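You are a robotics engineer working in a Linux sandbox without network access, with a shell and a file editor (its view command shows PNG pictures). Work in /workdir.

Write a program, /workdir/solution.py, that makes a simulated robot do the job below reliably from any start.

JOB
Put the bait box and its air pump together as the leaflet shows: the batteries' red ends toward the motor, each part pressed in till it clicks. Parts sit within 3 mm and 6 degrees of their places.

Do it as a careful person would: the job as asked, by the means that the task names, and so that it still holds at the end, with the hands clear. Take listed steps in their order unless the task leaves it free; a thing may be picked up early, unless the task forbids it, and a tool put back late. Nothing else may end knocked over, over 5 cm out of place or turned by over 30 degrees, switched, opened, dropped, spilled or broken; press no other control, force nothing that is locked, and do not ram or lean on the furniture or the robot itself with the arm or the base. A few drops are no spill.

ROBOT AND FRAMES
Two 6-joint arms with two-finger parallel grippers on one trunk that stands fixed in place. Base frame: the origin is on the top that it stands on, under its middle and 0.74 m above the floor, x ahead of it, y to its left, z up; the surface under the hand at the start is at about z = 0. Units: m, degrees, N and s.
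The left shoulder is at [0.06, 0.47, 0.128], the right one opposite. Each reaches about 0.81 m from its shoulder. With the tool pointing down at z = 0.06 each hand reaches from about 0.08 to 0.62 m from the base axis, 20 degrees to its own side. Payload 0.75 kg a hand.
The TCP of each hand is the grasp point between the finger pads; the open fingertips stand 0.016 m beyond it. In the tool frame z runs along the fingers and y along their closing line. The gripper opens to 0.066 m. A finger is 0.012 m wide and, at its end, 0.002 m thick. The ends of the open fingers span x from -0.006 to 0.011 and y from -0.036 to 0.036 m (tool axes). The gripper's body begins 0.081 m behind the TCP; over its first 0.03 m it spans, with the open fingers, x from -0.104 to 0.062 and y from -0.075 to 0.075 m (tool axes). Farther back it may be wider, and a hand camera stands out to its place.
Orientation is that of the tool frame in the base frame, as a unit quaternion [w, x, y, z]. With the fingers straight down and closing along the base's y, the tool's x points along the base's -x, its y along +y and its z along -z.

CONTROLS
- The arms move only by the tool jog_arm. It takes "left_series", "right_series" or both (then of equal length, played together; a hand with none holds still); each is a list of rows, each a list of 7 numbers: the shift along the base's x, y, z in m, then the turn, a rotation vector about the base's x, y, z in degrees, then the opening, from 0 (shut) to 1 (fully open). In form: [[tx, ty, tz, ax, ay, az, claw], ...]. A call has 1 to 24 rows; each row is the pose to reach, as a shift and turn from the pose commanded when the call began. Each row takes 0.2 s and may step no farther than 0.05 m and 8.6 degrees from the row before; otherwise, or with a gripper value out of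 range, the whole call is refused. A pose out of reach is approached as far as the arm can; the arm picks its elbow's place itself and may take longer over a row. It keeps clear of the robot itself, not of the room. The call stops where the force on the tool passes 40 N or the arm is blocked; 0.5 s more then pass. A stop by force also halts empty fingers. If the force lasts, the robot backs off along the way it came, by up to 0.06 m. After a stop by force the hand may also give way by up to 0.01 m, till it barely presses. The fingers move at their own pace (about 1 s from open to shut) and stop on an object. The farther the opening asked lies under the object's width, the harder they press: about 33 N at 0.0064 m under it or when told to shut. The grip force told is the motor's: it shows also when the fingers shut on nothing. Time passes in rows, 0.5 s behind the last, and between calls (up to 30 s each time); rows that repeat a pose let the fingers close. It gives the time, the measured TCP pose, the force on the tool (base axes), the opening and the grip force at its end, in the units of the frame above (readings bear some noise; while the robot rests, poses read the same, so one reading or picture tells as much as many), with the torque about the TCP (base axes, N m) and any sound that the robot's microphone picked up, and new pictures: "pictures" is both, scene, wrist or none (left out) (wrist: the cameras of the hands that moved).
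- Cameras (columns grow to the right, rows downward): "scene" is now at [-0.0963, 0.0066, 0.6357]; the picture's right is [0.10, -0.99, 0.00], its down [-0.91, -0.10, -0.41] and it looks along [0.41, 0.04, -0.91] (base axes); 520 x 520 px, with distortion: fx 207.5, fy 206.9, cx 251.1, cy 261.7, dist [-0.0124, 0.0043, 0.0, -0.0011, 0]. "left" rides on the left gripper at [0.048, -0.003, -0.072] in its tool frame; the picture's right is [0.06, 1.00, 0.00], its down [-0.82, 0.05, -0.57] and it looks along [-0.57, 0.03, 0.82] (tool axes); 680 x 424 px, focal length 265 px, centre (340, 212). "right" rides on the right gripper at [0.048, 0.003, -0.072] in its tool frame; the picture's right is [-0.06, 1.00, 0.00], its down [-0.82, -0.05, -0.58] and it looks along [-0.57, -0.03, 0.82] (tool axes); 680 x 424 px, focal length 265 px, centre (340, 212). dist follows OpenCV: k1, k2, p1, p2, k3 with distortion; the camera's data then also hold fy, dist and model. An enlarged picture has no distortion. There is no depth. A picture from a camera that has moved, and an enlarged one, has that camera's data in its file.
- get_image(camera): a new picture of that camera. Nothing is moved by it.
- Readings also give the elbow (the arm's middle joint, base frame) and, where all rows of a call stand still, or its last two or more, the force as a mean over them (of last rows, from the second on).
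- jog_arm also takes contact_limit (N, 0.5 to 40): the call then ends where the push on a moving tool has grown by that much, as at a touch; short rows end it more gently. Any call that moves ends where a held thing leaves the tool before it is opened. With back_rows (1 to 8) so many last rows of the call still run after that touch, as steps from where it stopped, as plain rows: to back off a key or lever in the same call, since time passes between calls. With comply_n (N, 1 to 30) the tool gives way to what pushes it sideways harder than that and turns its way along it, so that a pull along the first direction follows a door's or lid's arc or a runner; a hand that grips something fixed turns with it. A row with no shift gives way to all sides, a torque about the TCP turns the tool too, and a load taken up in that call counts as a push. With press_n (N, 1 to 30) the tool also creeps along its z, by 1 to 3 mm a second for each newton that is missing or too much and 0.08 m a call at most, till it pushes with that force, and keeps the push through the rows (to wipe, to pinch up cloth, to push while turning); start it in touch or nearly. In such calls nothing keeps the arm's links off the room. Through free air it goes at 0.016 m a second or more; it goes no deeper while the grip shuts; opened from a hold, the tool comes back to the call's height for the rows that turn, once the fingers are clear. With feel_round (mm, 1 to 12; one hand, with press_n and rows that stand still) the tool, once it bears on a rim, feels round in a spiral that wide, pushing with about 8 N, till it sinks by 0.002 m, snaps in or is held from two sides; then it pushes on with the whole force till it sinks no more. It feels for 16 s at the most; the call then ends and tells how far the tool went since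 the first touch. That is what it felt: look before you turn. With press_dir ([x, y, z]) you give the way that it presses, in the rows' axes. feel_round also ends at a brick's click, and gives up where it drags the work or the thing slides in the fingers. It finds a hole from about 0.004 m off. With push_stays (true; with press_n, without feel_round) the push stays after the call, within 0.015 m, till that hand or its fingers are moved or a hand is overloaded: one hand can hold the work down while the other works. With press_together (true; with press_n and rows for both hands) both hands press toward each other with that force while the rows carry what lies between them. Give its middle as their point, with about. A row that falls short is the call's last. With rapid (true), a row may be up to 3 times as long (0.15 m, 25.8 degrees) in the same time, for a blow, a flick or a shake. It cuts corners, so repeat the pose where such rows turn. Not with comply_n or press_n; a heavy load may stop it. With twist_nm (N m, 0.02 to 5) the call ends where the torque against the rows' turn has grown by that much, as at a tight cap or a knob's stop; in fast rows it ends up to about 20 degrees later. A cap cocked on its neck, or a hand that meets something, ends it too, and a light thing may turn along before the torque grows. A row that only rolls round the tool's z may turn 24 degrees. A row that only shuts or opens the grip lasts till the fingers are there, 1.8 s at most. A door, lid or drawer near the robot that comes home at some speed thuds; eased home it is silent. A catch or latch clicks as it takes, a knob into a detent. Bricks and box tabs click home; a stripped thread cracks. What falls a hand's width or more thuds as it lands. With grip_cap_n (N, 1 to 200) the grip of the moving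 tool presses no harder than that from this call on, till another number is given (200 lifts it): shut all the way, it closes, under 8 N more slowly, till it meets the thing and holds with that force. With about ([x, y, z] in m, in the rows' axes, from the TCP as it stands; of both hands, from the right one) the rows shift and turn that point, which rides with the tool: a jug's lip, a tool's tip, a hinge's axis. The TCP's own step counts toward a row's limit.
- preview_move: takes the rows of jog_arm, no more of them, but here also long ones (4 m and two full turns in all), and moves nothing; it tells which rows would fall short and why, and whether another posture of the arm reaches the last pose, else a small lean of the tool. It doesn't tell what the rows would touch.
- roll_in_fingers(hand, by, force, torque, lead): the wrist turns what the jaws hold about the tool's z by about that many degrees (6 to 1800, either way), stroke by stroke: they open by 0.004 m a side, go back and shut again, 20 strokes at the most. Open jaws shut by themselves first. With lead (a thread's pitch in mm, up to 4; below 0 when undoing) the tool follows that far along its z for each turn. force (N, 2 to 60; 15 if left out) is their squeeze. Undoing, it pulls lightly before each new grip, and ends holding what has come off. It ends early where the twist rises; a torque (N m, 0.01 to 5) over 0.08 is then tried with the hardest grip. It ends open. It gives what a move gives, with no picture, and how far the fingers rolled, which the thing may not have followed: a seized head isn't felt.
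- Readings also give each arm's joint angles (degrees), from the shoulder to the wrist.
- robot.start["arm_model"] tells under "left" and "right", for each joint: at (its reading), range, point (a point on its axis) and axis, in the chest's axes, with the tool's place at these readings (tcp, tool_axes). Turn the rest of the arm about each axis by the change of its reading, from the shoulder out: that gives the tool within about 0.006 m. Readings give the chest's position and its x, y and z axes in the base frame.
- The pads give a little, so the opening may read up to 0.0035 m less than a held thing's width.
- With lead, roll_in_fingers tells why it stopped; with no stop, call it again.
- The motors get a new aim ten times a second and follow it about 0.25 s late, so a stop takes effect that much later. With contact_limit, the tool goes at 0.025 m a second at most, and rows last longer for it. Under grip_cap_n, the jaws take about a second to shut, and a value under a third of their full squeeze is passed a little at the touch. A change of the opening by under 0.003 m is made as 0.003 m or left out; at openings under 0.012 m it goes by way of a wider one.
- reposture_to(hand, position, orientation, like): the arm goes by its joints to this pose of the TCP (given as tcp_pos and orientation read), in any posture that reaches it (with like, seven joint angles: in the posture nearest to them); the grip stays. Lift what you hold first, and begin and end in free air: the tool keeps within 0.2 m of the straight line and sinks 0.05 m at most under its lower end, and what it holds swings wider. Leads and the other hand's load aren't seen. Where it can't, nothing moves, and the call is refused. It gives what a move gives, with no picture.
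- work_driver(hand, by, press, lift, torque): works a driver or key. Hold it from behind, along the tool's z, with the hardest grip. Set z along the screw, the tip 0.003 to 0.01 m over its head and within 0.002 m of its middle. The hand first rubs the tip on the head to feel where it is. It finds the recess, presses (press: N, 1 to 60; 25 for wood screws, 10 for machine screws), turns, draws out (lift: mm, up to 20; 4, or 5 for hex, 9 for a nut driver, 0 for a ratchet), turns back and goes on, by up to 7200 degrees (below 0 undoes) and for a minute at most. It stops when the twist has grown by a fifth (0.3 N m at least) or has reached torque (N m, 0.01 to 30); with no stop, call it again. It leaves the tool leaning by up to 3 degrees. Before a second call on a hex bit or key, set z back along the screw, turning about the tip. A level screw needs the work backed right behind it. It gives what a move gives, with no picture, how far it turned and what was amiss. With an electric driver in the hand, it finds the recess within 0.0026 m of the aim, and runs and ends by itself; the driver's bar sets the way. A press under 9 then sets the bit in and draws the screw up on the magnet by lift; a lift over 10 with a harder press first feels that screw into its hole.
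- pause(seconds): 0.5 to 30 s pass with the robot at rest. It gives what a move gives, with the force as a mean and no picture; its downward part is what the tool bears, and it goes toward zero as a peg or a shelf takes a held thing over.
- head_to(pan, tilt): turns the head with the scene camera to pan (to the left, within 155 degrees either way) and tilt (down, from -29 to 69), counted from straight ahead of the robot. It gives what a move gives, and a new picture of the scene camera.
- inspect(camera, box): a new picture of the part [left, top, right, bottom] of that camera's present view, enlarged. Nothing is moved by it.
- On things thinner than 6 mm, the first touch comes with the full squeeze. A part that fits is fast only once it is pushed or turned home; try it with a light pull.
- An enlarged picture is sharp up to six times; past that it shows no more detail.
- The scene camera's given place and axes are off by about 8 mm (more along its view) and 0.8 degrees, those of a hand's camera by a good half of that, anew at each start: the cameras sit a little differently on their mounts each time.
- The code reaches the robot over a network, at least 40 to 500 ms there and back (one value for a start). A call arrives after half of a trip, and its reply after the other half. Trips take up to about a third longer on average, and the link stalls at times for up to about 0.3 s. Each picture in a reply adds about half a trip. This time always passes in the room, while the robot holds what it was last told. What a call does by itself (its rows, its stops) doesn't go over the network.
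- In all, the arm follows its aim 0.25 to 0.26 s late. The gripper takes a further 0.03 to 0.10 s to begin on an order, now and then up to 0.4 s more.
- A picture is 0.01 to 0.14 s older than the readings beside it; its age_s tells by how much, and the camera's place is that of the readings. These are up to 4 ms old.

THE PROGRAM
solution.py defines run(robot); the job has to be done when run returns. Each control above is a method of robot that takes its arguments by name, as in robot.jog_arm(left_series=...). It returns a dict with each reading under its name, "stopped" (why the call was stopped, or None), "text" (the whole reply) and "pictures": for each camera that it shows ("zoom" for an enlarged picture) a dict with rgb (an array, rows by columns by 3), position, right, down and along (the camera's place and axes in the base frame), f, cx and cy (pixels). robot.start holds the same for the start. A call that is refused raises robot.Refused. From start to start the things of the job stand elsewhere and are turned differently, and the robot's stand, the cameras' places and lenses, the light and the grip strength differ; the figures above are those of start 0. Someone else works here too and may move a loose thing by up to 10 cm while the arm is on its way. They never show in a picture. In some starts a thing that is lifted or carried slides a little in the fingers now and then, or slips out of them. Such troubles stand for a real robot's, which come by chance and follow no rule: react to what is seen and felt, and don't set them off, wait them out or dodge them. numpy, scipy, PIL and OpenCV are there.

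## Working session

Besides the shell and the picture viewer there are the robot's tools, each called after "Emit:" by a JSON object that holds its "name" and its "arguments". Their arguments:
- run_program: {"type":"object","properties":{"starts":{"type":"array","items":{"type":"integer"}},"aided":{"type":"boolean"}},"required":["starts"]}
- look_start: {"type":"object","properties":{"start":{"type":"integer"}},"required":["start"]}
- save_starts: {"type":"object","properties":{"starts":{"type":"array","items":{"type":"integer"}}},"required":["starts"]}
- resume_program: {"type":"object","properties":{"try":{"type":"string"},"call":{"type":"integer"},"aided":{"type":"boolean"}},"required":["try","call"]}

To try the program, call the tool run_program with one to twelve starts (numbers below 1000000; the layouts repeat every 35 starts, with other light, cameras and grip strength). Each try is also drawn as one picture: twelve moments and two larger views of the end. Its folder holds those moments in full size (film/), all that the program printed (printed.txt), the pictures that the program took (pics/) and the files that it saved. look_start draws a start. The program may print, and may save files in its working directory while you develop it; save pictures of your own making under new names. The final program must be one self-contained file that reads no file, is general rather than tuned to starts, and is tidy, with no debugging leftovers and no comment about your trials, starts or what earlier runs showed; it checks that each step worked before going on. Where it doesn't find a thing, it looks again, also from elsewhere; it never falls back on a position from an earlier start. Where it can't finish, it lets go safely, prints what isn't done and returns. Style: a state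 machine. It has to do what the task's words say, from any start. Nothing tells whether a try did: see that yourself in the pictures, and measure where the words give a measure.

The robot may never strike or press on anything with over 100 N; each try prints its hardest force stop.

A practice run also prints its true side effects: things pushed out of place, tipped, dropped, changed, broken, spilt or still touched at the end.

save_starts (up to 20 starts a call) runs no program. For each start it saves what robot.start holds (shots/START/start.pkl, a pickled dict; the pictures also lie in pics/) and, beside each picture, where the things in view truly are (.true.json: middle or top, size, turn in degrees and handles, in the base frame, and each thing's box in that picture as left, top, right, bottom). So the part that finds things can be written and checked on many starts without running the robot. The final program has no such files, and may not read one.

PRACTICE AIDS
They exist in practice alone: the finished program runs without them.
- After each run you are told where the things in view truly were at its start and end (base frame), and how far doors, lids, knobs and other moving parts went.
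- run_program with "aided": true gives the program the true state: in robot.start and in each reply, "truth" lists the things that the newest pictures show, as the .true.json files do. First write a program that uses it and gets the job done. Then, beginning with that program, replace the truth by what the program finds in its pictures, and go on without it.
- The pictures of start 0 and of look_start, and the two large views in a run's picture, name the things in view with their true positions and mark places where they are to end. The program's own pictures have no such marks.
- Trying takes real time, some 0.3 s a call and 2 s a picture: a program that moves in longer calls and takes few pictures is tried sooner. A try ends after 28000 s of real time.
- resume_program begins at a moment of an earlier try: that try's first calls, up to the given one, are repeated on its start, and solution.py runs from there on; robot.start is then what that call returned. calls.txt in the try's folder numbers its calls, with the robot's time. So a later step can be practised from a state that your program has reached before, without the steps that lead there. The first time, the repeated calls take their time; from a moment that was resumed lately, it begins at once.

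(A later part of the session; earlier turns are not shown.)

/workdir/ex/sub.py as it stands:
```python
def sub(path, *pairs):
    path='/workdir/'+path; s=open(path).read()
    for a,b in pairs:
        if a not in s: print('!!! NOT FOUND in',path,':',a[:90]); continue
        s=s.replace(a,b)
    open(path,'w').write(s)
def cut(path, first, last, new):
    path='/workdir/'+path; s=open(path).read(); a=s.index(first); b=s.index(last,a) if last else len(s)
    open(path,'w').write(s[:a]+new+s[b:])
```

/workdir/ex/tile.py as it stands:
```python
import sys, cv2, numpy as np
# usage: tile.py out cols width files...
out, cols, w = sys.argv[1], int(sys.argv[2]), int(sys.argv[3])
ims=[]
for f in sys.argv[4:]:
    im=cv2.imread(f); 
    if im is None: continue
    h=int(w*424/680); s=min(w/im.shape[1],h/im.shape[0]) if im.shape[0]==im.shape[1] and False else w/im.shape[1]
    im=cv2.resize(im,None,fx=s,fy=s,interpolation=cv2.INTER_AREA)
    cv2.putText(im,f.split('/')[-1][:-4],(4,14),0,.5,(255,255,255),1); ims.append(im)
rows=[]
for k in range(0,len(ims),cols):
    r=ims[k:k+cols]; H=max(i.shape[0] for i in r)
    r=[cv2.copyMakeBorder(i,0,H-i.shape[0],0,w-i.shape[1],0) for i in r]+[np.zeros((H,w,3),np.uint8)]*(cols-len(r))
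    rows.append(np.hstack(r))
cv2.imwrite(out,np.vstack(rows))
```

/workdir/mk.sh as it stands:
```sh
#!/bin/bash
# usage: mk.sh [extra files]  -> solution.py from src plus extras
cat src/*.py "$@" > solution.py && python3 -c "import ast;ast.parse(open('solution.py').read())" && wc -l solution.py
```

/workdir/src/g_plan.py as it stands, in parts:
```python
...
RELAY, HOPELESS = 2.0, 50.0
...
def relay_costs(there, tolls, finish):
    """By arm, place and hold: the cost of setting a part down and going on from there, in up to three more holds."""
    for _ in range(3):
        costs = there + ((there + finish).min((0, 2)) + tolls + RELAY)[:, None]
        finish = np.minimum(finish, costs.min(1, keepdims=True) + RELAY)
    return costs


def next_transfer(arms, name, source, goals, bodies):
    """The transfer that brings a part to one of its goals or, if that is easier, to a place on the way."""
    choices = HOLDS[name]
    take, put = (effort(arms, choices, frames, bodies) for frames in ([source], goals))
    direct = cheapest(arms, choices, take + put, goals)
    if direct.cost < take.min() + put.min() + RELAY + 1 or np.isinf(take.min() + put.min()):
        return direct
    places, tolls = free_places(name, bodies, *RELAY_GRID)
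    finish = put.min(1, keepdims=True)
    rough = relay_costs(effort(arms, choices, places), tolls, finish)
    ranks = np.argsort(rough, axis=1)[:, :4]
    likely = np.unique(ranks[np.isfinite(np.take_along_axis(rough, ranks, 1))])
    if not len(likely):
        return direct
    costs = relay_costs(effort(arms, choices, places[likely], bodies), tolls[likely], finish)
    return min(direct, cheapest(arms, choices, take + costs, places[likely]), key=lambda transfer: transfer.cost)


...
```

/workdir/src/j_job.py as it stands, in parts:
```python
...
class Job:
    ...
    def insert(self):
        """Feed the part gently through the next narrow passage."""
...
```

```bash
cd /workdir && cat > /tmp/e1.py <<'EOF'
import sys; sys.path.insert(0,'ex')
from sub import sub, cut
sub('src/g_plan.py',("costs.min(1, keepdims=True) + RELAY)","costs.min(1, keepdims=True, initial=np.inf) + RELAY)"),("np.argsort(rough, axis=1)[:, :4]","np.argsort(rough, axis=1)[:, :6]"))
EOF
python3 /tmp/e1.py; ./mk.sh; export OMP_NUM_THREADS=1; (timeout 550 python3 ex/plan3.py 0 $(seq 0 12) > /tmp/a.txt 2>&1 &) ; time timeout 550 python3 ex/plan3.py 0 $(seq 13 24) > /tmp/b.txt 2>&1; sleep 20; cat /tmp/a.txt /tmp/b.txt
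```

```text
1991 solution.py
 0 ok   lidL1:0 pumR15:5 batR0:2 batL2:4 covL5:2 pipR0:2 pluR14:1 lid(0.19,0.01,-178) 3s
 1 ok   lidL0:0 pumL21:5 batR0~2 batL3:3 batR15~3 batL4:3 covL0:1 pipR11:4 pluL0:1 lid(0.27,0.05,-11) 11s
 2 ok   lidL0:0 pumR18:4 batR7:5 batR5~3 batL5:2 covL2:1 pipR1:2 pluL1:1 lid(0.26,0.04,-123) 8s
 3 ok   boxL14~0(49,0) lidL1:0 pumR17:4 batL5:5 batR3:5 covL0:1 pipR5:4 pluL30:1 lid(0.15,0.10,-165) 11s
 4 ok   boxL1~0(125,51) lidL0:0 pumR24~0 pumR18:4 batR3:2 batR3:3 covL1:1 pipR1:1 pluL12:1 lid(0.20,0.02,-105) 6s
 5 ok   lidL2:1 pumR17:5 batR0:2 batR26~7 batR0:2 covL4~1 covR1:1 pipR0:1 pluL22:2 lid(0.30,-0.04,176) 6s
 6 ok   lidL2:1 pumR22~4 pumR2:0 batL5:2 batL4:4 covL5:2 pipR7:2 pluL0:1 lid(0.34,0.02,-95) 3s
 7 ok   lidL2:1 pumR19~4 pumR0:0 batL9:5 batL18~4 batL5:2 covL2:1 pipR3:1 pluR28:2 lid(0.29,-0.01,-88) 5s
 8 ok   lidL5:2 pumR24~0 pumL23:5 batR3:2 batR1:3 covL2:1 pipR3:1 pluL35:1 lid(0.22,-0.06,-36) 6s
 9 ok   lidL1:0 pumR24~0 pumR18:5 batR0:2 batR0:4 covL2:2 pipR4:2 pluL0:1 lid(0.21,0.05,163) 4s
10 ok   lidL0:0 pumR19~4 pumR1:0 batR1:2 batR7:4 covL1:1 pipR6:2 pluL0:1 lid(0.17,-0.00,-86) 4s
11 ok   lidL0:0 pumR18~4 pumL0:0 batL0:2 batR0~2 batL1:2 covL0:1 pipR11:4 pluL1:1 lid(0.20,0.11,-17) 10s
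12 ok   boxR15~0(22,21) lidL1:0 pumR17:4 batR0:2 batR14~3 batR2:2 covL0:2 pipR1:2 pluR35:2 lid(0.20,0.02,-165) 14s
13 ok   lidL1:0 pumR25~0 pumR17:5 batR0:2 batR0:4 covL7:3 pipR0:4 pluL21:1 lid(0.19,0.00,180) 10s
14 ok   lidL0:0 pumR25~0 pumL21:4 batL5:2 batR1~2 batL0:2 covL1:1 pipR11:4 pluL0:1 lid(0.20,0.10,-20) 9s
15 ok   lidL2:1 pumR17~6 pumR2:0 batR2:2 batR18~4 batL1:2 covL5:1 pipR3:2 pluR34:2 lid(0.30,0.00,-90) 7s
16 ok   lidL0~0 lidR6:2 pumR24~0 pumR19~4 pumR0:0 batR2:2 batR2:4 covL1~0 covR5:2 pipR2:1 pluR14:1 lid(0.40,-0.08,-106) 5s
17 ok   lidL0:1 pumR27~1 pumR18~4 pumR1:0 batR1:2 batR0:6 covL0:1 pipR1:1 pluL0:1 lid(0.18,-0.01,-86) 6s
18 ok   boxL15~0(59,-6) lidL2:1 pumR25~0 pumR15:5 batL5:2 batR18~4 batR1:2 covL5:2 pipR0:1 pluL0:1 lid(0.27,-0.03,-105) 17s
19 ok   boxL0~0(160,69) lidL2:0 pumR19:4 batR1:2 batR3:3 covL5:2 pipR3:1 pluL0:1 lid(0.22,-0.03,-120) 8s
20 ok   lidL4:0 pumR24~0 pumL21:5 batR5:3 batL15~3 batL1:2 covL0:1 pipR6:2 pluL54:1 lid(0.25,0.00,2) 9s
21 ok   lidL5:1 pumR25~0 pumL21:4 batR0~2 batL1:2 batR5~2 batL5:2 covL5:1 pipR7:3 pluL45:1 lid(0.32,-0.00,-12) 17s
22 ok   boxL1~0(97,-33) lidL1:0 pumR25~0 pumL21:4 batL3:3 batL0:4 covL0:1 pipR6:2 pluL0:1 lid(0.15,0.10,-45) 4s
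23 ok   lidL9:2 pumL21:5 batR1:1 batR1:2 covL5:2 pipR3:1 pluL5:1 lid(0.23,-0.07,-15) 3s
24 ok   boxL1~0(42,-43) lidL0:0 pumR25~0 pumR18:5 batR5:4 batL7:5 covL5:1 pipR4:3 pluL41:1 lid(0.22,0.05,164) 10s
real	1m45.364s
user	1m32.012s
sys	0m10.742s
```

```bash
cd /workdir && ./mk.sh ex/hook.py && rm -rf src_bak_019 && cp -r src src_bak_019
```

```text
2119 solution.py
```

Emit:
{"name": "run_program", "arguments": {"starts": [7,16,17,3,18,19,20,21,22,23,24], "aided": true}}

```text
start 7: the program ran to its end; ended at 666 s after 481 calls; force stops 0; side effects: none; picture: runs/019_start7/film.png
truly, at the start (base frame, m): bait box middle [0.293, -0.008, 0.043], turned -88.0 degrees; bait box lid middle [0.278, 0.303, 0.019], turned 94.0 degrees; air pump middle [0.172, -0.208, 0.02], turned 23.0 degrees; battery middle [0.164, -0.015, 0.013], turned -55.0 degrees; battery middle [0.466, 0.051, 0.013], turned 44.0 degrees; battery cover middle [0.459, 0.198, 0.017], turned -175.0 degrees; air pipe middle [0.407, -0.238, 0.077], turned -62.0 degrees; hatch plug middle [0.492, -0.029, 0.015], turned 76.0 degrees; parts stand middle [0.353, -0.211, 0.025], turned -62.0 degrees; bait box leaflet middle [0.65, 0.039, 0.133], turned -92.0 degrees
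truly, at the end (base frame, m): bait box middle [0.292, -0.004, 0.043], turned -86.0 degrees; bait box lid middle [0.292, -0.004, 0.097], turned -87.0 degrees; air pump middle [0.329, -0.002, 0.12], turned -87.0 degrees; battery cover middle [0.328, 0.02, 0.119], turned 94.0 degrees; air pipe middle [0.3, -0.065, 0.094], turned -87.0 degrees; hatch plug middle [0.262, 0.046, 0.1], turned 110.0 degrees; parts stand middle [0.353, -0.211, 0.025], turned -62.0 degrees
All parts are clicked in.
| lid(l2) | pump(r19) set_down | pump(r2) | battery(l9) | battery(l18) set_down refit+ | battery(l5) | cover(l5) | pipe(r3) refit- | plug(r48) finish calls 481

start 16: the program ran to its end; ended at 652 s after 621 calls; force stops 0; side effects: none; picture: runs/019_start16/film.png
truly, at the start (base frame, m): bait box middle [0.396, -0.079, 0.043], turned 74.0 degrees; bait box lid middle [0.263, 0.214, 0.019], turned 3.0 degrees; air pump middle [0.064, -0.159, 0.02], turned -9.0 degrees; battery middle [0.57, -0.304, 0.013], turned 175.0 degrees; battery middle [0.262, -0.215, 0.013], turned -82.0 degrees; battery cover middle [0.53, 0.297, 0.017], turned 73.0 degrees; air pipe middle [0.377, -0.379, 0.077], turned -108.0 degrees; hatch plug middle [0.187, -0.02, 0.015], turned 141.0 degrees; parts stand middle [0.359, -0.32, 0.025], turned -108.0 degrees
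truly, at the end (base frame, m): bait box middle [0.392, -0.085, 0.043], turned 74.0 degrees; bait box lid middle [0.392, -0.085, 0.097], turned -106.0 degrees; air pump middle [0.428, -0.096, 0.12], turned -106.0 degrees; battery cover middle [0.434, -0.075, 0.119], turned 74.0 degrees; air pipe middle [0.379, -0.145, 0.094], turned -106.0 degrees; hatch plug middle [0.382, -0.028, 0.1], turned 95.0 degrees; parts stand middle [0.359, -0.322, 0.025], turned -107.0 degrees
All parts are clicked in.
| lid(l1) set_down | lid(r3) | pump(r24) set_down | pump(r17) set_down | pump(r0) | battery(r2) | battery(r2) catch25 catch18 | cover(l1) set_down | cover(r4) | pipe(r3) | plug(r3) finish calls 621

start 17: the program ran to its end; ended at 607 s after 531 calls; force stops 0; side effects: none; picture: runs/019_start17/film.png
truly, at the start (base frame, m): bait box middle [0.178, -0.01, 0.043], turned 94.0 degrees; bait box lid middle [0.201, 0.293, 0.019], turned 76.0 degrees; air pump middle [0.415, -0.12, 0.02], turned 126.0 degrees; battery middle [0.065, -0.207, 0.013], turned 161.0 degrees; battery middle [0.322, -0.371, 0.013], turned 47.0 degrees; battery cover middle [0.379, 0.093, 0.017], turned 21.0 degrees; air pipe middle [0.307, -0.287, 0.077], turned -104.0 degrees; hatch plug middle [0.357, 0.267, 0.015], turned 167.0 degrees; parts stand middle [0.285, -0.23, 0.025], turned -104.0 degrees
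truly, at the end (base frame, m): bait box middle [0.177, -0.013, 0.043], turned 93.0 degrees; bait box lid middle [0.177, -0.013, 0.097], turned -87.0 degrees; air pump middle [0.214, -0.011, 0.12], turned -87.0 degrees; battery cover middle [0.213, 0.011, 0.119], turned -87.0 degrees; air pipe middle [0.185, -0.074, 0.094], turned -86.0 degrees; hatch plug middle [0.148, 0.038, 0.1], turned -130.0 degrees; parts stand middle [0.286, -0.231, 0.025], turned -103.0 degrees
All parts are clicked in.
| lid(l0) !the left arm stopped in row 5 (left hand): the held thing left the too! recover search | lid(l0) | pump(r24) set_down | pump(r20) set_down | pump(r1) press | battery(r1) | battery(r3) | cover(l4) | pipe(r1) | plug(l10) finish calls 531

start 3: the program ran to its end; ended at 764 s after 641 calls; force stops 0; side effects: none; picture: runs/019_start3/film.png
truly, at the start (base frame, m): bait box middle [0.171, 0.145, 0.043], turned 15.0 degrees; bait box lid middle [0.316, 0.411, 0.019], turned 131.0 degrees; air pump middle [0.144, -0.232, 0.02], turned -109.0 degrees; battery middle [0.156, -0.02, 0.013], turned 73.0 degrees; battery middle [0.374, -0.072, 0.013], turned 9.0 degrees; battery cover middle [0.364, 0.202, 0.017], turned -25.0 degrees; air pipe middle [0.364, -0.225, 0.077], turned -71.0 degrees; hatch plug middle [0.282, -0.007, 0.015], turned 77.0 degrees; bait box leaflet middle [0.554, 0.0, 0.133], turned -91.0 degrees; parts stand middle [0.314, -0.189, 0.025], turned -71.0 degrees
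truly, at the end (base frame, m): bait box middle [0.169, 0.146, 0.043], turned 16.0 degrees; bait box lid middle [0.169, 0.146, 0.097], turned 16.0 degrees; air pump middle [0.159, 0.182, 0.12], turned 16.0 degrees; battery cover middle [0.138, 0.176, 0.119], turned 16.0 degrees; air pipe middle [0.226, 0.167, 0.094], turned 15.0 degrees; hatch plug middle [0.127, 0.107, 0.1], turned 179.0 degrees; parts stand middle [0.315, -0.189, 0.025], turned -71.0 degrees
All parts are clicked in.
| box(l14) !the left arm stopped in row 5 (left hand): the held thing left the too! recover search | box(l15) !the left arm stopped in row 5 (left hand): the held thing left the too! recover search | lid(l0) refit- refit- !the lid has moved! recover search | lid(l0) | pump(r24) set_down | pump(l17) press | battery(l1) | battery(r0) set_down refit+ | battery(l0) !the left arm stopped in row 5 (left hand): the held thing left the too! recover search | battery(l0) | cover(l1) catch18 catch18 | pipe(r43) refit- refit- refit- refit- refit- refit- refit- catch10 refit- refit- refit- press | plug(l21) finish calls 641

start 18: the program ran to its end; ended at 777 s after 631 calls; force stops 0; side effects: none; picture: runs/019_start18/film.png
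truly, at the start (base frame, m): bait box middle [0.321, 0.013, 0.043], turned -99.0 degrees; bait box lid middle [0.3, 0.276, 0.019], turned 88.0 degrees; air pump middle [0.116, -0.253, 0.02], turned 92.0 degrees; battery middle [0.466, -0.027, 0.013], turned 132.0 degrees; battery middle [0.157, 0.023, 0.013], turned -42.0 degrees; battery cover middle [0.465, 0.319, 0.017], turned 117.0 degrees; air pipe middle [0.451, -0.277, 0.077], turned -104.0 degrees; hatch plug middle [0.457, 0.203, 0.015], turned 148.0 degrees; parts stand middle [0.429, -0.22, 0.025], turned -104.0 degrees; bait box leaflet middle [0.63, -0.007, 0.133], turned -87.0 degrees
truly, at the end (base frame, m): bait box middle [0.272, -0.071, 0.043], turned -135.0 degrees; bait box lid middle [0.272, -0.071, 0.097], turned -135.0 degrees; air pump middle [0.299, -0.097, 0.12], turned -134.0 degrees; battery cover middle [0.314, -0.082, 0.119], turned -135.0 degrees; air pipe middle [0.232, -0.117, 0.094], turned -134.0 degrees; hatch plug middle [0.29, -0.015, 0.1], turned 104.0 degrees; parts stand middle [0.43, -0.221, 0.025], turned -103.0 degrees
All parts are clicked in.
| box(r4) set_down | lid(l2) refit- refit- search | lid(l2) | pump(r25) set_down | pump(r18) press | battery(r1) | battery(r18) set_down refit+ | battery(r1) | cover(l1) set_down | cover(r1) | pipe(r0) catch73 catch12 | plug(l24) finish calls 631

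start 19: the program ran to its end; ended at 703 s after 492 calls; force stops 0; side effects: none; picture: runs/019_start19/film.png
truly, at the start (base frame, m): bait box middle [0.356, 0.068, 0.043], turned -9.0 degrees; bait box lid middle [0.084, 0.188, 0.019], turned -39.0 degrees; air pump middle [0.083, -0.264, 0.02], turned 41.0 degrees; battery middle [0.36, -0.36, 0.013], turned 165.0 degrees; battery middle [0.218, -0.241, 0.013], turned -155.0 degrees; battery cover middle [0.293, 0.431, 0.017], turned -122.0 degrees; air pipe middle [0.415, -0.223, 0.077], turned -62.0 degrees; hatch plug middle [0.421, 0.241, 0.015], turned -50.0 degrees; parts stand middle [0.36, -0.195, 0.025], turned -62.0 degrees
truly, at the end (base frame, m): bait box middle [0.219, -0.026, 0.043], turned 60.0 degrees; bait box lid middle [0.219, -0.026, 0.097], turned -119.0 degrees; air pump middle [0.252, -0.044, 0.12], turned -119.0 degrees; battery cover middle [0.263, -0.025, 0.119], turned -119.0 degrees; air pipe middle [0.194, -0.081, 0.094], turned -120.0 degrees; hatch plug middle [0.222, 0.032, 0.1], turned -50.0 degrees; parts stand middle [0.361, -0.195, 0.025], turned -61.0 degrees
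All parts are clicked in.
| box(l0) refit- set_down | lid(l2) | pump(r19) | battery(r1) | battery(r3) | cover(l2) | pipe(r3) catch71 | plug(l50) finish calls 492

start 20: the program ran to its end; ended at 645 s after 620 calls; force stops 0; side effects: none; picture: runs/019_start20/film.png
truly, at the start (base frame, m): bait box middle [0.249, 0.003, 0.043], turned -178.0 degrees; bait box lid middle [0.069, 0.232, 0.019], turned 104.0 degrees; air pump middle [0.217, -0.326, 0.02], turned -1.0 degrees; battery middle [0.084, -0.012, 0.013], turned -112.0 degrees; battery middle [0.252, -0.434, 0.013], turned -156.0 degrees; battery cover middle [0.278, 0.163, 0.017], turned 68.0 degrees; air pipe middle [0.366, -0.257, 0.077], turned -117.0 degrees; hatch plug middle [0.426, 0.073, 0.015], turned -157.0 degrees; parts stand middle [0.357, -0.196, 0.025], turned -117.0 degrees
truly, at the end (base frame, m): bait box middle [0.247, 0.001, 0.043], turned -178.0 degrees; bait box lid middle [0.247, 0.001, 0.097], turned 2.0 degrees; air pump middle [0.246, 0.039, 0.12], turned 2.0 degrees; battery cover middle [0.224, 0.039, 0.119], turned 3.0 degrees; air pipe middle [0.308, 0.009, 0.094], turned 3.0 degrees; hatch plug middle [0.196, -0.027, 0.1], turned -155.0 degrees; parts stand middle [0.358, -0.196, 0.025], turned -117.0 degrees
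All parts are clicked in.
| lid(l4) | pump(r25) set_down | pump(l21) press | battery(r5) | battery(l15) !the left arm would fall short! recover | battery(r15) set_down refit+ | battery(r5) | cover(l0) catch18 catch9 | pipe(r6) | plug(l4) finish calls 620

start 21: the program ran to its end; ended at 611 s after 543 calls; force stops 0; side effects: none; picture: runs/019_start21/film.png
truly, at the start (base frame, m): bait box middle [0.324, -0.001, 0.043], turned -12.0 degrees; bait box lid middle [0.219, 0.27, 0.019], turned -88.0 degrees; air pump middle [0.129, -0.159, 0.02], turned 74.0 degrees; battery middle [0.131, -0.299, 0.013], turned 170.0 degrees; battery middle [0.332, -0.388, 0.013], turned -75.0 degrees; battery cover middle [0.43, 0.327, 0.017], turned -125.0 degrees; air pipe middle [0.479, -0.221, 0.077], turned -58.0 degrees; hatch plug middle [0.49, 0.138, 0.015], turned -107.0 degrees; parts stand middle [0.423, -0.197, 0.025], turned -58.0 degrees; bait box leaflet middle [0.649, -0.06, 0.133], turned -90.0 degrees
truly, at the end (base frame, m): bait box middle [0.319, 0.002, 0.043], turned -13.0 degrees; bait box lid middle [0.318, 0.002, 0.097], turned -13.0 degrees; air pump middle [0.327, 0.039, 0.12], turned -12.0 degrees; battery cover middle [0.305, 0.043, 0.119], turned -12.0 degrees; air pipe middle [0.379, -0.007, 0.094], turned -12.0 degrees; hatch plug middle [0.262, -0.012, 0.1], turned 151.0 degrees; parts stand middle [0.424, -0.196, 0.025], turned -57.0 degrees
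All parts are clicked in.
| lid(l5) | pump(r25) set_down | pump(l21) | battery(r0) set_down | battery(l1) | battery(r5) set_down | battery(l5) | cover(l2) | pipe(r7) refit- refit- refit- | plug(l35) finish calls 543

start 22: the program ran to its end; ended at 649 s after 607 calls; force stops 0; side effects: none; picture: runs/019_start22/film.png
truly, at the start (base frame, m): bait box middle [0.247, 0.1, 0.043], turned 169.0 degrees; bait box lid middle [0.25, 0.326, 0.019], turned -61.0 degrees; air pump middle [0.125, -0.159, 0.02], turned 84.0 degrees; battery middle [0.23, -0.082, 0.013], turned 145.0 degrees; battery middle [0.313, -0.036, 0.013], turned 17.0 degrees; battery cover middle [0.449, 0.355, 0.017], turned -132.0 degrees; air pipe middle [0.399, -0.306, 0.077], turned -116.0 degrees; hatch plug middle [0.413, 0.12, 0.015], turned 23.0 degrees; parts stand middle [0.389, -0.246, 0.025], turned -116.0 degrees; bait box leaflet middle [0.584, 0.007, 0.133], turned -90.0 degrees
truly, at the end (base frame, m): bait box middle [0.148, 0.1, 0.043], turned -46.0 degrees; bait box lid middle [0.148, 0.099, 0.097], turned -46.0 degrees; air pump middle [0.175, 0.126, 0.12], turned -45.0 degrees; battery cover middle [0.16, 0.142, 0.119], turned -45.0 degrees; air pipe middle [0.194, 0.059, 0.094], turned -45.0 degrees; hatch plug middle [0.093, 0.118, 0.1], turned -22.0 degrees; parts stand middle [0.387, -0.248, 0.025], turned -114.0 degrees
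All parts are clicked in.
| box(l0) refit- set_down | lid(l0) !the box is not where it was! recover !the box is not where it was! recover set_down | lid(l0) !the box is not where it was! recover search | pump(r25) set_down | pump(l21) refit- refit- !the pump has moved! recover search | pump(r24) set_down | pump(l21) | battery(l3) catch18 | battery(l5) | cover(l1) | pipe(r6) refit- | plug(l50) finish calls 607

start 23: the program ran to its end; ended at 495 s after 473 calls; force stops 0; side effects: none; picture: runs/019_start23/film.png
truly, at the start (base frame, m): bait box middle [0.235, -0.065, 0.043], turned 165.0 degrees; bait box lid middle [0.177, 0.214, 0.019], turned 120.0 degrees; air pump middle [0.106, -0.214, 0.02], turned -180.0 degrees; battery middle [0.331, -0.257, 0.017], turned 104.0 degrees; battery middle [0.449, -0.175, 0.013], turned -75.0 degrees; battery cover middle [0.378, 0.255, 0.017], turned -131.0 degrees; air pipe middle [0.423, -0.391, 0.077], turned -83.0 degrees; hatch plug middle [0.364, 0.109, 0.015], turned 66.0 degrees; parts stand middle [0.382, -0.345, 0.025], turned -83.0 degrees
truly, at the end (base frame, m): bait box middle [0.232, -0.062, 0.043], turned 165.0 degrees; bait box lid middle [0.232, -0.062, 0.097], turned -15.0 degrees; air pump middle [0.242, -0.025, 0.12], turned -15.0 degrees; battery cover middle [0.22, -0.02, 0.119], turned -15.0 degrees; air pipe middle [0.292, -0.074, 0.094], turned -15.0 degrees; hatch plug middle [0.175, -0.073, 0.1], turned -40.0 degrees; parts stand middle [0.383, -0.346, 0.025], turned -83.0 degrees
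All parts are clicked in.
| lid(l9) | pump(l21) | battery(r1) | battery(r1) catch19 | cover(l2) | pipe(r3) refit- | plug(l35) finish calls 473

start 24: the program ran to its end; ended at 783 s after 624 calls; force stops 1, the hardest at 40 N; side effects: none; picture: runs/019_start24/film.png
truly, at the start (base frame, m): bait box middle [0.267, 0.043, 0.043], turned 28.0 degrees; bait box lid middle [0.253, 0.303, 0.019], turned -175.0 degrees; air pump middle [0.139, -0.143, 0.02], turned 105.0 degrees; battery middle [0.447, -0.201, 0.013], turned -111.0 degrees; battery middle [0.474, -0.044, 0.013], turned 150.0 degrees; battery cover middle [0.53, 0.382, 0.017], turned -66.0 degrees; air pipe middle [0.371, -0.213, 0.077], turned -91.0 degrees; hatch plug middle [0.445, 0.103, 0.015], turned -39.0 degrees; parts stand middle [0.336, -0.162, 0.025], turned -91.0 degrees; bait box leaflet middle [0.652, 0.022, 0.133], turned -91.0 degrees
truly, at the end (base frame, m): bait box middle [0.219, 0.05, 0.043], turned -14.0 degrees; bait box lid middle [0.219, 0.05, 0.097], turned 166.0 degrees; air pump middle [0.21, 0.013, 0.12], turned 166.0 degrees; battery cover middle [0.231, 0.008, 0.119], turned -14.0 degrees; air pipe middle [0.159, 0.061, 0.094], turned 166.0 degrees; hatch plug middle [0.276, 0.062, 0.1], turned -170.0 degrees; parts stand middle [0.337, -0.162, 0.025], turned -90.0 degrees
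All parts are clicked in.
| box(l1) !the left arm stopped in row 5 (left hand): the held thing left the too! recover search | box(l0) set_down | lid(l1) | pump(r25) set_down | pump(r18) !the right arm fell short! recover | pump(r18) refit+ press | battery(r5) !the right arm would fall short! recover set_down !the right arm stopped in row 5 (right hand): the force on the tool pas! recover set_down refit- refit+ search | battery(r3) | battery(l7) | cover(l2) | pipe(r4) catch11 | plug(l31) finish calls 624
```

```bash
cd /workdir && cat ex/lg.sh && awk '/== TAKE lid/{c++} c>=1' runs/019_start22/log.txt | grep -v '^    push' | cut -c1-210 | head -90
```

```text
#!/bin/bash
# usage: lg.sh run_dir 'pattern' nth lines [looks]
L=runs/$1/log.txt; n=$(grep -n "$2" $L | sed -n "${3}p" | cut -d: -f1)
tail -n +$n $L | { if [ -z "$5" ]; then grep -v "^  look"; else cat; fi; } | cut -c1-${W:-170} | awk '/^    push/{if($2!="None")p=$0; c++; next} {if(c){print p " (" c ")"; c=0} print}' | head -$4
== TAKE lid left call 56 t 78 
  hold 0 from [250 329   0]/[  0   0 -60] to [151  99  80]/[  0   0 -45] seat
  look 26 left: box 1.00/188 d2.2,0.6 x2; lid 0.97/493 d1.1,0.3 x1
  look 27 left: box 1.00/96 d0.4,0.1 x0; lid 0.98/334 d0.6,0.1 x0
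  settle 1 [ 0.4  1.  11.4  0.5  0.5 -0.3] -> [ 0.1 -0.1  0.1  0.1  0.1  0.2]
  settle 1 [ 0.1 -0.1 20.1  0.1  0.1  0.2] -> [-0.3  0.   0.1 -0.3 -0.2 -0.4]
  look 28 left: box 1.00/80 d0.4,0.1 x0; lid 0.99/222 d0.5,0.1 x0
== CARRY lid left call 67 t 91 
  look 29 left: box 1.00/60 d1.2,0.1 x1; lid 0.99/222 d0.0,0.0 x0
  look 30 scene: NO-box 0.49/148 d1.0,0.1 x0; lid 0.98/510 d0.8,0.2 x1; batt 0.96/167 d0.4,0.1 x1
  misfit [-0.9  2.  55.8] [1.  0.9 0.6] in hand [-1.2 -0.2 -1.1  0.1 -0.1 -0.5] w 0.0133
== INSERT lid left call 71 t 96 
  settle 1 [ 1.   1.4 36.9  1.3 -0.1  0.6] -> [ 0.6 -0.6  0.9 -0.  -0.2 -0.3]
  look 31 left: lid 0.99/222 d0.1,0.1 x0
  look 32 scene: NO-box 0.43/171 d1.7,0.3 x3; lid 0.93/479 d0.8,0.1 x1; batt 0.96/182 d0.2,0.0 x0
  look 33 left: lid 0.99/220 d0.0,0.0 x0
  look 34 scene: NO-box 0.37/175 d0.7,0.3 x0; lid 0.93/479 d0.2,0.1 x0; batt 0.96/182 d0.1,0.0 x0
  misfit [-0.   0.1 20. ] [ 0.2 -0.2 -0.4] in hand [-1.1 -0.1 -1.1  0.  -0.1 -0.4] w 0.0133
  TROUBLE the box is not where it was
== RECOVER lid left call 76 t 98 
== CARRY lid left call 77 t 100 
  look 35 left: lid 0.99/220 d0.1,0.1 x0
  look 36 scene: AGAIN; box 0.71/274 d0.1,0.0 x0; lid 1.00/520 d0.8,0.1 x0; batt 0.92/175 d0.1,0.0 x0
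  misfit [  1.2 -17.1  59.3] [-0.1 -0.1 -0.4] in hand [-1.2 -0.2 -1.2  0.  -0.2 -0.4] w 0.0133
== INSERT lid left call 81 t 101 
  settle 1 [-10.9 -13.6  40.2  -0.2   0.1  -0.4] -> [-0.1  0.6  1.8  0.1  0.1  0.2]
  look 37 left: lid 0.97/216 d0.1,0.0 x0
  look 38 scene: NO-box 0.51/162 d3.3,0.2 x2; lid 0.99/517 d0.4,0.1 x0; batt 0.94/106 d0.3,0.0 x0
  look 39 left: lid 0.98/218 d0.1,0.0 x0
  look 40 scene: NO-box 0.52/165 d4.0,0.2 x1; lid 0.99/515 d0.1,0.1 x0; batt 0.93/98 d0.3,0.0 x0
  misfit [-0.9  0.1 20.6] [0.  0.  0.2] in hand [-1.1 -0.1 -1.2 -0.  -0.1 -0.4] w 0.0133
  TROUBLE the box is not where it was
== RECOVER lid left call 86 t 104 
== CARRY lid left call 87 t 106 
== SET_DOWN lid left call 90 t 112 
  look 41 left: lid 0.98/224 d2.2,2.7 x1
  settle 1 [-3.8  1.5 53.9 -0.1 -2.4  0.5] -> [ 0.4 -0.3 -0.3 -0.1 -0.5 -0.4]
  look 42 left: lid 0.95/467 d0.4,0.2 x0; cove 1.00/188 d0.7,0.1 x0; plug 0.94/204 d0.8,0.1 x0
  TRUTH bait box [149  98  43] y-45 t0; bait box lid [270 328  19] y59 t0; air pump [ 125 -159   20] y84 t90; battery [230 -82  13] y145 t0; battery [313 -36  13] y17 t0; battery cover [449 355  17] y-132 t0; a
== CHOOSE lid left call 103 t 124 
  look 43 scene: AGAIN; box 0.75/610 d0.3,0.1 x0; lid 0.76/320 d0.7,0.3 x0; batt 0.96/80 d0.2,0.0 x0
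== TAKE lid left call 104 t 124 
  hold 0 from [270 330   0]/[ 0  0 60] to [150  98  80]/[  0   0 -45] seat
  look 44 left: lid 0.97/479 d0.3,0.1 x0; cove 1.00/200 d0.3,0.0 x0; plug 0.89/192 d0.6,0.0 x0
  look 45 left: lid 0.98/339 d0.4,0.1 x0; cove 1.00/80 d0.2,0.0 x0
  settle 1 [-0.3  1.2 13.7  0.2  0.2 -0.3] -> [-0.4 -0.2 -0.2  0.2  0.1  0.1]
  settle 1 [-0.4 -0.3 19.8  0.2  0.1  0.1] -> [-0.3 -0.3  1.1 -0.1 -0.2  0. ]
  look 46 left: lid 0.99/226 d0.7,0.1 x0
== CARRY lid left call 115 t 135 
  look 47 left: box 1.00/56 d1.0,0.1 x0; lid 0.97/222 d0.1,0.2 x0
  look 48 scene: NO-box 0.39/165 d1.0,0.2 x1; lid 0.99/525 d0.5,0.1 x0; batt 0.92/174 d0.1,0.0 x0
  misfit [ 0.9  0.2 56.7] [-0.5  1.4 -0.5] in hand [-1.   0.   0.1  0.   0.1 -0.1] w 0.0133
== INSERT lid left call 120 t 142 
  settle 3 [ 1.  -0.9 37.8  0.6  1.4 -0.5] -> [-0.1 -0.7  0.7 -0.   0.2 -0.3]
  look 49 left: lid 0.79/185 d1.4,0.9 x16
  look 50 scene: NO-box 0.37/128 d0.1,0.2 x1; lid 0.97/500 d1.5,1.0 x15; batt 0.96/173 d0.1,0.0 x0
  look 51 left: lid 0.95/224 d0.9,0.6 x9
  look 52 scene: NO-box 0.42/147 d0.7,0.4 x0; lid 0.98/505 d0.6,0.4 x4; batt 0.96/173 d0.1,0.0 x0
  misfit [ 0.3 -0.2 19.2] [-1.8  0.1 -0.3] in hand [-1.  -0.3  0.8  1.5  0.1 -0.1] w 0.0133
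  TROUBLE the box is not where it was
== RECOVER lid left call 127 t 145 
== CARRY lid left call 128 t 148 
  look 53 left: lid 0.99/234 d0.9,1.1 x0
  look 54 scene: NO-box 0.40/146 d16.3,0.0 x3; lid 1.00/523 d0.6,0.2 x1; batt 0.94/180 d0.1,0.0 x0
  look 55 left: lid 0.98/234 d0.1,0.1 x0
  look 56 scene: NO-box 0.45/149 d16.2,0.0 x2; lid 1.00/520 d0.8,0.1 x0; batt 0.94/179 d0.1,0.0 x0
  misfit [ 0.1  0.6 59.7] [-0.9 -0.3  0.3] in hand [-1.  -0.7  1.3  2.5  0.1 -0.1] w 0.0133
== SEARCH lid left call 134 t 149 
  locate box False 0.0s
  look 57 left: 
  look 58 scene: pump 0.89/656 d0.3,0.0 x0; cove 1.00/80 d0.4,0.0 x0; plug 0.98/224 d0.9,0.1 x0; batt 0.87/164 d0.3,0.0 x0; batt 0.92/180 d0.4,0.0 x0
  look 59 scene: AGAIN; lid 0.97/492 d1.1,0.1 x0; cove 1.00/384 d0.4,0.0 x0; plug 0.98/164 d0.7,0.0 x0
  look 60 scene: pump 0.88/676 d0.1,0.1 x0; batt 0.87/156 d0.4,0.0 x0; pipe 0.86/320 d0.5,0.3 x1
  locate box [151  99   0]/[  0   0 135] 0.5s
  look 61 scene: box 0.83/664 d0.6,0.2 x0
  TRUTH bait box [149  98  43] y-45 t0; bait box lid [285 456 266] y90 t6; air pump [ 125 -159   20] y84 t90; battery [230 -82  13] y145 t0; battery [313 -36  13] y17 t0; battery cover [449 355  17] y-132 t0; a
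== CARRY lid left call 140 t 156 
  look 62 left: box 1.00/52 d1.4,0.1 x0; lid 0.97/239 d0.3,0.3 x0
  look 63 scene: NO-box 0.40/90 d0.3,0.2 x1; lid 0.99/505 d0.4,0.1 x0; batt 0.95/145 d0.1,0.0 x0
  misfit [-4.2 -0.4 54.4] [0.5 1.  0.2] in hand [-1.1 -1.5  3.   5.8  0.1 -0.1] w 0.0133
== INSERT lid left call 145 t 164 
  settle 2 [-3.2  2.5 35.4  1.1  0.3  0.2] -> [ 0.6  0.6 -1.3  0.1  0.  -0.1]
  look 64 left: lid 0.98/239 d0.1,0.1 x0; batt 1.00/52 d0.6,0.1 x0
  look 65 scene: box 0.62/115 d1.3,0.2 x2; lid 0.92/460 d0.7,0.1 x0; batt 0.96/170 d0.1,0.0 x0
  misfit [-0.3  0.9 17.6] [0.1 0.  0.1] in hand [-1.  -1.4  3.1  5.8  0.1 -0.1] w 0.0133
  settle 7 [ 0.4  0.8  6.6  0.1 -0.1  0.1] -> [ 0.5  0.2 -0.6  0.1 -0.2  0.1]
  look 66 left: lid 0.98/241 d0.1,0.1 x0; batt 0.88/92 d0.4,0.1 x0
  misfit [-0.5 -0.7  1.5] [ 0.   0.1 -0.2] in hand [-1.  -1.4  3.1  5.7  0.1 -0.1] w 0.0133
== INSERT lid left call 163 t 178 
== PUSH lid left call 163 t 178 
```

```bash
cd /workdir && awk '/== TAKE pump/{c++} c>=2' runs/019_start24/log.txt | grep -v '^    push' | cut -c1-230 | head -120
```

```text
== TAKE pump right call 149 t 224 
  hold 18 from [ 120 -274   19]/[   0 -127 -127] to [215  12  91]/[  0   0 165] seat
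  call 151 t230 {} stopped: None {'right hand out of reach, approached as far as the arm can': "row 19 (row 19: the arm would meet the robot's body; short by 0.004 m and 0.0 degrees)"} F [-0.7, -6.3, 2.0] w 0.0659
  TROUBLE the right arm fell short
== RECOVER pump right call 151 t 230 
== CHOOSE pump right call 153 t 233 
== TAKE pump right call 153 t 233 
  hold 18 from [ 120 -274   19]/[   0 -127 -127] to [215  12  91]/[  0   0 165] seat
  look 47 right: pump 0.86/703 d0.4,0.5 x0
  look 48 right: pump 0.84/645 d0.1,0.2 x0
  settle 1 [ 0.3 10.7 11.  -0.3 -0.2 -0.2] -> [-0.4 -0.3  0.5  0.2  0.2 -0.1]
  settle 1 [-0.4 13.7 14.7  0.2  0.2 -0.1] -> [ 0.8  0.1  0.2  0.1 -0.1  0.3]
  look 49 right: pump 0.95/519 d1.1,0.1 x0
== CARRY pump right call 164 t 245 
  look 50 right: lid 0.98/168 d1.5,0.3 x1; AGAIN; pump 0.93/513 d0.1,0.1 x0; cove 1.00/228 d2.0,0.2 x1; plug 0.85/44 d0.3,0.1 x0
  look 51 scene: box 1.00/251 d1.2,0.2 x2; lid 0.99/519 d0.6,0.1 x0; pump 0.97/213 d1.2,0.3 x3; plug 1.00/131 d0.6,0.0 x0
  misfit [ 0.9 -2.6 50.9] [-3.8 -0.1  0.2] in hand [ 0.5  0.3  1.1  4.4  0.8 -0.7] w 0.0411
== INSERT pump right call 169 t 252 
  settle 4 [-0.5  1.8 33.9  3.7 -0.8  0.2] -> [ 0.7  0.6  0.8  0.3 -0.  -0.2]
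  look 52 right: lid 0.96/336 d1.1,0.1 x3; NO-pump 0.64/394 d2.7,0.5 x93; cove 1.00/200 d1.2,0.1 x1
  refit pump True [-1.2 -3.2 -2.3 -4.3  1.4  0.3]
  look 53 right: pump 0.90/507 d0.0,0.1 x0
  look 54 scene: box 1.00/231 d1.3,0.1 x0; lid 0.99/511 d0.3,0.1 x0; pump 0.96/207 d1.1,0.2 x0; plug 1.00/75 d0.7,0.0 x0
  misfit [-0.2  0.5 13.8] [ 4.5 -0.2 -0. ] in hand [ 0.3  0.6  2.  -0.3  0.9 -0.9] w 0.0411
  settle 6 [ 0.4  0.6  7.  -4.3  1.4 -0. ] -> [-0.1  0.5 -0.5 -0.3 -0.3  0.1]
  look 55 right: lid 0.94/348 d0.9,0.1 x0; pump 0.84/476 d0.7,0.4 x0; cove 1.00/148 d0.3,0.0 x0
  misfit [ 0.4 -0.4  1.3] [-0.   0.1  0.2] in hand [ 0.4  1.5  1.6 -0.5  1.  -0.6] w 0.0411
== INSERT pump right call 189 t 273 
== PUSH pump right call 189 t 273 
  look 56 right: lid 0.94/343 d4.5,0.5 x7; pump 0.89/505 d1.6,2.0 x0; cove 1.00/136 d0.2,0.0 x0
  misfit [1.1 0.2 1.1] [-1.1  0.8 -0.1] in hand [ 0.4  1.2  1.6  1.5  1.1 -0.6] w 0.0411
== CHECK pump right call 216 t 302 
  look 57 right: lid 0.97/592 d0.8,0.1 x0; pump 0.78/642 d0.3,2.0 x1; cove 1.00/300 d0.7,0.1 x0
  look 58 scene: box 0.64/257 d4.7,0.2 x6; lid 0.99/768 d1.2,0.1 x8; pump 0.90/752 d1.4,0.7 x6; plug 1.00/58 d0.7,0.0 x0
  checked False False [0.7 0.4 2.3] [ 0.3  0.1 -0.1]
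  TRUTH bait box [221  50  43] y-14 t0; bait box lid [221  50  97] y166 t0; air pump [212  13 121] y166 t0; battery [ 447 -201   13] y-111 t0; battery [474 -44  13] y150 t0; battery cover [530 382  17] y-66 t0; air pipe [ 371 -213
== PRESS pump right call 218 t 302 
  look 59 right: lid 0.99/491 d0.9,0.2 x0; pump 0.91/759 d0.7,0.2 x1; pipe 1.00/44 d0.2,0.0 x0
  settle 2 [ 0.1  1.1 26.4 -1.7  1.  -0.2] -> [ 0.3 -0.4  0.1  0.2 -0.2 -0.3]
  settle 2 [ 0.3 -0.4 14.1  0.2 -0.2 -0.3] -> [ 0.6  0.1 -0.9 -0.1 -0.  -0.2]
  call 239 t329 {} stopped: None {'heard': 'snap'} F [1.5, 6.0, 19.4] w 0.0
== CHECK pump right call 242 t 334 
  look 60 right: lid 0.98/517 d0.5,0.1 x0; pump 0.87/744 d1.7,0.3 x0; pipe 0.93/52 d0.3,0.0 x0
  look 61 scene: box 0.82/311 d7.2,0.2 x6; lid 0.99/591 d1.4,0.1 x12; pump 0.89/322 d0.5,0.3 x1; plug 1.00/54 d0.6,0.0 x0
  checked True True [-0.2  0.4  0.7] [ 0.  -0.1  0. ]
  TRUTH bait box [222  50  43] y-14 t0; bait box lid [222  50  97] y166 t0; air pump [212  13 120] y166 t0; battery [ 447 -201   13] y-111 t0; battery [474 -44  13] y150 t0; battery cover [530 382  17] y-66 t0; air pipe [ 371 -213
== CHOOSE pump right call 244 t 334 
== TAKE battery right call 244 t 334 
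  hold 5 from [ 449 -206   13]/[   0    0 -111] to [209  10 115]/[  0   0 166] seat
  look 62 right: batt 0.96/214 d1.1,0.2 x1; batt 0.96/192 d0.4,0.1 x0; pipe 1.00/45 d0.3,0.1 x0
  look 63 right: batt 0.98/210 d0.7,0.2 x1; batt 0.97/124 d0.7,0.1 x1
  settle 2 [-0.   1.6 11.5 -0.4  0.3  0.2] -> [-0.7 -0.4  0.8  0.   0.  -0.3]
  settle 1 [ 1.2  4.4 20.2  0.   0.  -0.3] -> [-0.1  0.9  1.1  0.2 -0.3  0.2]
  look 64 right: batt 0.99/143 d0.8,1.0 x0; batt 0.96/100 d0.7,0.0 x0; pipe 1.00/48 d0.3,0.1 x0
== CARRY battery right call 257 t 353 
  TROUBLE the right arm would fall short
== RECOVER battery right call 258 t 353 
== CARRY battery right call 259 t 355 
== SET_DOWN battery right call 261 t 358 
  look 65 right: batt 0.97/141 d0.4,0.3 x0
  call 263 t361 {} stopped: stopped in row 5 (right hand): the force on the tool passed its limit at 40 N (the readings are from after the stop); the commanded pose is now the measured one {'stops so far': '1, the hardest at 40 N'
  TROUBLE the right arm stopped in row 5 (right hand): the force on the tool passed its limit at 40 N (the readings are from after the stop); the commanded pose is now the measured one
== RECOVER battery right call 263 t 361 
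  call 264 t362 {} stopped: None {'stops so far': '1, the hardest at 40 N'} F [2.0, -0.7, 1.1] w 0.0248
== CARRY battery right call 264 t 362 
  call 266 t363 {} stopped: None {'stops so far': '1, the hardest at 40 N'} F [1.3, -0.5, -6.5] w 0.0248
== SET_DOWN battery right call 266 t 363 
  look 66 right: batt 0.96/139 d0.3,0.4 x0
  call 268 t366 {} stopped: None {'stops so far': '1, the hardest at 40 N'} F [1.8, 0.1, 3.5] w 0.0248
  call 269 t367 {} stopped: None {'stops so far': '1, the hardest at 40 N'} F [0.7, 0.0, 2.8] w 0.0248
  settle 2 [-2.2  3.5 49.2 -0.2  0.1  0.6] -> [-0.4 -0.1 -0.6  0.1  0.1  0. ]
  call 270 t368 {} stopped: None {'stops so far': '1, the hardest at 40 N'} F [-2.1, -1.2, 2.3] w 0.0248
  call 271 t369 {} stopped: None {'stops so far': '1, the hardest at 40 N'} F [-0.3, 0.8, 3.6] w 0.0248
  call 272 t370 {} stopped: None {'stops so far': '1, the hardest at 40 N'} F [0.9, 1.6, 2.5] w 0.0248
  call 273 t370 {} stopped: None {'stops so far': '1, the hardest at 40 N'} F [2.0, 0.3, 5.9] w 0.0248
  call 274 t371 {} stopped: None {'stops so far': '1, the hardest at 40 N'} F [2.0, 1.1, 9.5] w 0.0248
  call 275 t372 {} stopped: None {'stops so far': '1, the hardest at 40 N'} F [2.0, 1.2, 12.6] w 0.0248
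  call 276 t373 {} stopped: None {'stops so far': '1, the hardest at 40 N'} F [-4.2, -1.1, 15.7] w 0.0248
  call 277 t374 {} stopped: None {'stops so far': '1, the hardest at 40 N'} F [-4.5, -2.4, 4.2] w 0.0248
  call 278 t376 {} stopped: None {'stops so far': '1, the hardest at 40 N'} F [-3.4, -1.5, 1.7] w 0.0377
  call 279 t377 {} stopped: None {'stops so far': '1, the hardest at 40 N'} F [0.8, 0.2, -4.7] w 0.0377
  call 280 t378 {} stopped: None {'stops so far': '1, the hardest at 40 N'} F [0.8, 0.9, -5.1] w 0.0659
  look 67 right: NO-batt 0.36/79 d1.6,3.3 x3
  refit battery False [0. 0. 0. 0. 0. 0.]
  look 68 right: 
  look 69 scene: NO-batt 0.42/82 d8.0,6.0 x22; NO-pipe 0.48/174 d0.7,0.4 x13
  refit battery True [ 2.4 -9.6  8.  -1.9 -0.4 -0.9]
  look 70 scene: batt 0.86/169 d0.2,0.1 x0
  TRUTH bait box [222  50  43] y-14 t0; bait box lid [222  50  97] y166 t0; air pump [212  13 120] y166 t0; battery [ 426 -338   13] y-150 t67; battery [474 -44  13] y150 t0; battery cover [530 382  17] y-66 t0; air pipe [ 368 -22
== CHOOSE battery right call 282 t 378 
  look 71 scene: batt 0.88/172 d1.2,0.1 x0; NO-pipe 0.49/178 d0.5,0.4 x14
== SEARCH battery right call 283 t 378 
  locate pipe False 0.1s
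  look 72 right: 
  call 285 t384 {} stopped: None {'stops so far': '1, the hardest at 40 N'} F [6.0, 0.1, 4.1] w 0.0659
  look 73 scene: box 0.90/396 d2.0,0.1 x7; lid 0.97/768 d2.3,0.0 x2; pump 0.72/692 d1.6,0.4 x2; cove 1.00/120 d0.6,0.0 x0; plug 1.00/232 d0.8,0.0 x0; batt 0.85/160 d0.4,0.0 x0
  look 74 scene: box 0.97/112 d1.7,0.0 x0; lid 0.99/276 d1.3,0.0 x0; cove 1.00/384 d0.2,0.0 x0; plug 1.00/64 d0.5,0.0 x0
  look 75 scene: batt 0.90/180 d0.4,0.4 x0
  locate pipe [ 337 -218    7]/[  -3    1 -115] 1.7s
  look 76 scene: pipe 0.98/384 d6.8,2.2 x1
  TRUTH bait box [222  50  43] y-14 t0; bait box lid [222  50  97] y166 t0; air pump [212  13 120] y166 t0; battery [ 426 -338   13] y-150 t67; battery [474 -44  13] y150 t0; battery cover [530 382  17] y-66 t0; air pipe [ 368 -22
== CHOOSE battery right call 288 t 384 
== TAKE battery right call 288 t 384 
  hold 3 from [ 422 -340   20]/[   0   -3 -151] to [262  -3 116]/[ -1   0 166] seat
  call 290 t391 {} stopped: None {'stops so far': '1, the hardest at 40 N'} F [0.1, -0.4, 4.6] w 0.0659
  look 77 right: batt 0.98/181 d8.5,1.2 x4
  call 292 t393 {} stopped: None {'stops so far': '1, the hardest at 40 N'} F [0.4, -0.1, 2.4] w 0.0459
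  call 293 t394 {} stopped: None {'stops so far': '1, the hardest at 40 N'} F [2.4, -0.2, 4.4] w 0.0459
  look 78 right: batt 0.95/184 d0.1,0.3 x0
  call 295 t396 {} stopped: None {'stops so far': '1, the hardest at 40 N'} F [-2.7, -0.8, 2.4] w 0.0459
  settle 1 [-3.8 -0.2 12.7 -0.3 -0.4 -0.2] -> [-0.8  0.5 -1.4 -0.1  0.1  0.4]
  call 296 t397 {} stopped: None {'stops so far': '1, the hardest at 40 N'} F [-2.3, 0.0, 5.0] w 0.0459
  call 297 t398 {} stopped: None {'stops so far': '1, the hardest at 40 N'} F [-2.9, -1.3, 1.9] w 0.0459
  settle 2 [-5.7 -1.3 17.9 -0.1  0.1  0.4] -> [ 0.5 -0.3 -0.7  0.1  0.  -0.1]
  call 298 t399 {} stopped: None {'stops so far': '1, the hardest at 40 N'} F [-1.3, -1.3, 2.7] w 0.0244
  call 299 t401 {} stopped: None {'stops so far': '1, the hardest at 40 N'} F [1.4, -1.1, -8.3] w 0.0244
  look 79 right: batt 0.95/107 d4.0,0.4 x2
== CARRY battery right call 300 t 401 
  call 302 t407 {} stopped: None {'stops so far': '1, the hardest at 40 N'} F [-5.9, -10.6, -5.8] w 0.0244
  call 303 t408 {} stopped: None {'stops so far': '1, the hardest at 40 N'} F [-5.5, -15.3, -6.0] w 0.0244
```

```bash
cd /workdir && python3 ex/tile.py v/a.png 2 700 runs/019_start22/o032.jpg runs/019_start22/o043.jpg runs/019_start24/o065.jpg runs/019_start24/o066.jpg && grep -n "call 26[0-4]\|^26[0-4]" runs/019_start24/calls.txt | cut -c1-300; grep TRUTH runs/019_start24/log.txt | sed -n '5,7p' | cut -c1-420
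```

```text
260:260 355.8 s preview_move
261:261 358.5 s jog_arm
262:262 358.8 s get_image
263:263 361.0 s jog_arm
264:264 362.0 s jog_arm
  TRUTH bait box [222  53  43] y-15 t0; bait box lid [222  53  97] y165 t0; air pump [ 119 -243   20] y-180 t90; battery [ 447 -201   13] y-111 t0; battery [474 -44  13] y150 t0; battery cover [530 382  17] y-66 t0; air pipe [ 371 -213   77] y-91 t3; hatch plug [445 103  15] y-39 t0
  TRUTH bait box [221  50  43] y-14 t0; bait box lid [221  50  97] y166 t0; air pump [212  13 121] y166 t0; battery [ 447 -201   13] y-111 t0; battery [474 -44  13] y150 t0; battery cover [530 382  17] y-66 t0; air pipe [ 371 -213   77] y-91 t3; hatch plug [445 103  15] y-39 t0
  TRUTH bait box [222  50  43] y-14 t0; bait box lid [222  50  97] y166 t0; air pump [212  13 120] y166 t0; battery [ 447 -201   13] y-111 t0; battery [474 -44  13] y150 t0; battery cover [530 382  17] y-66 t0; air pipe [ 371 -213   77] y-91 t3; hatch plug [445 103  15] y-39 t0
```

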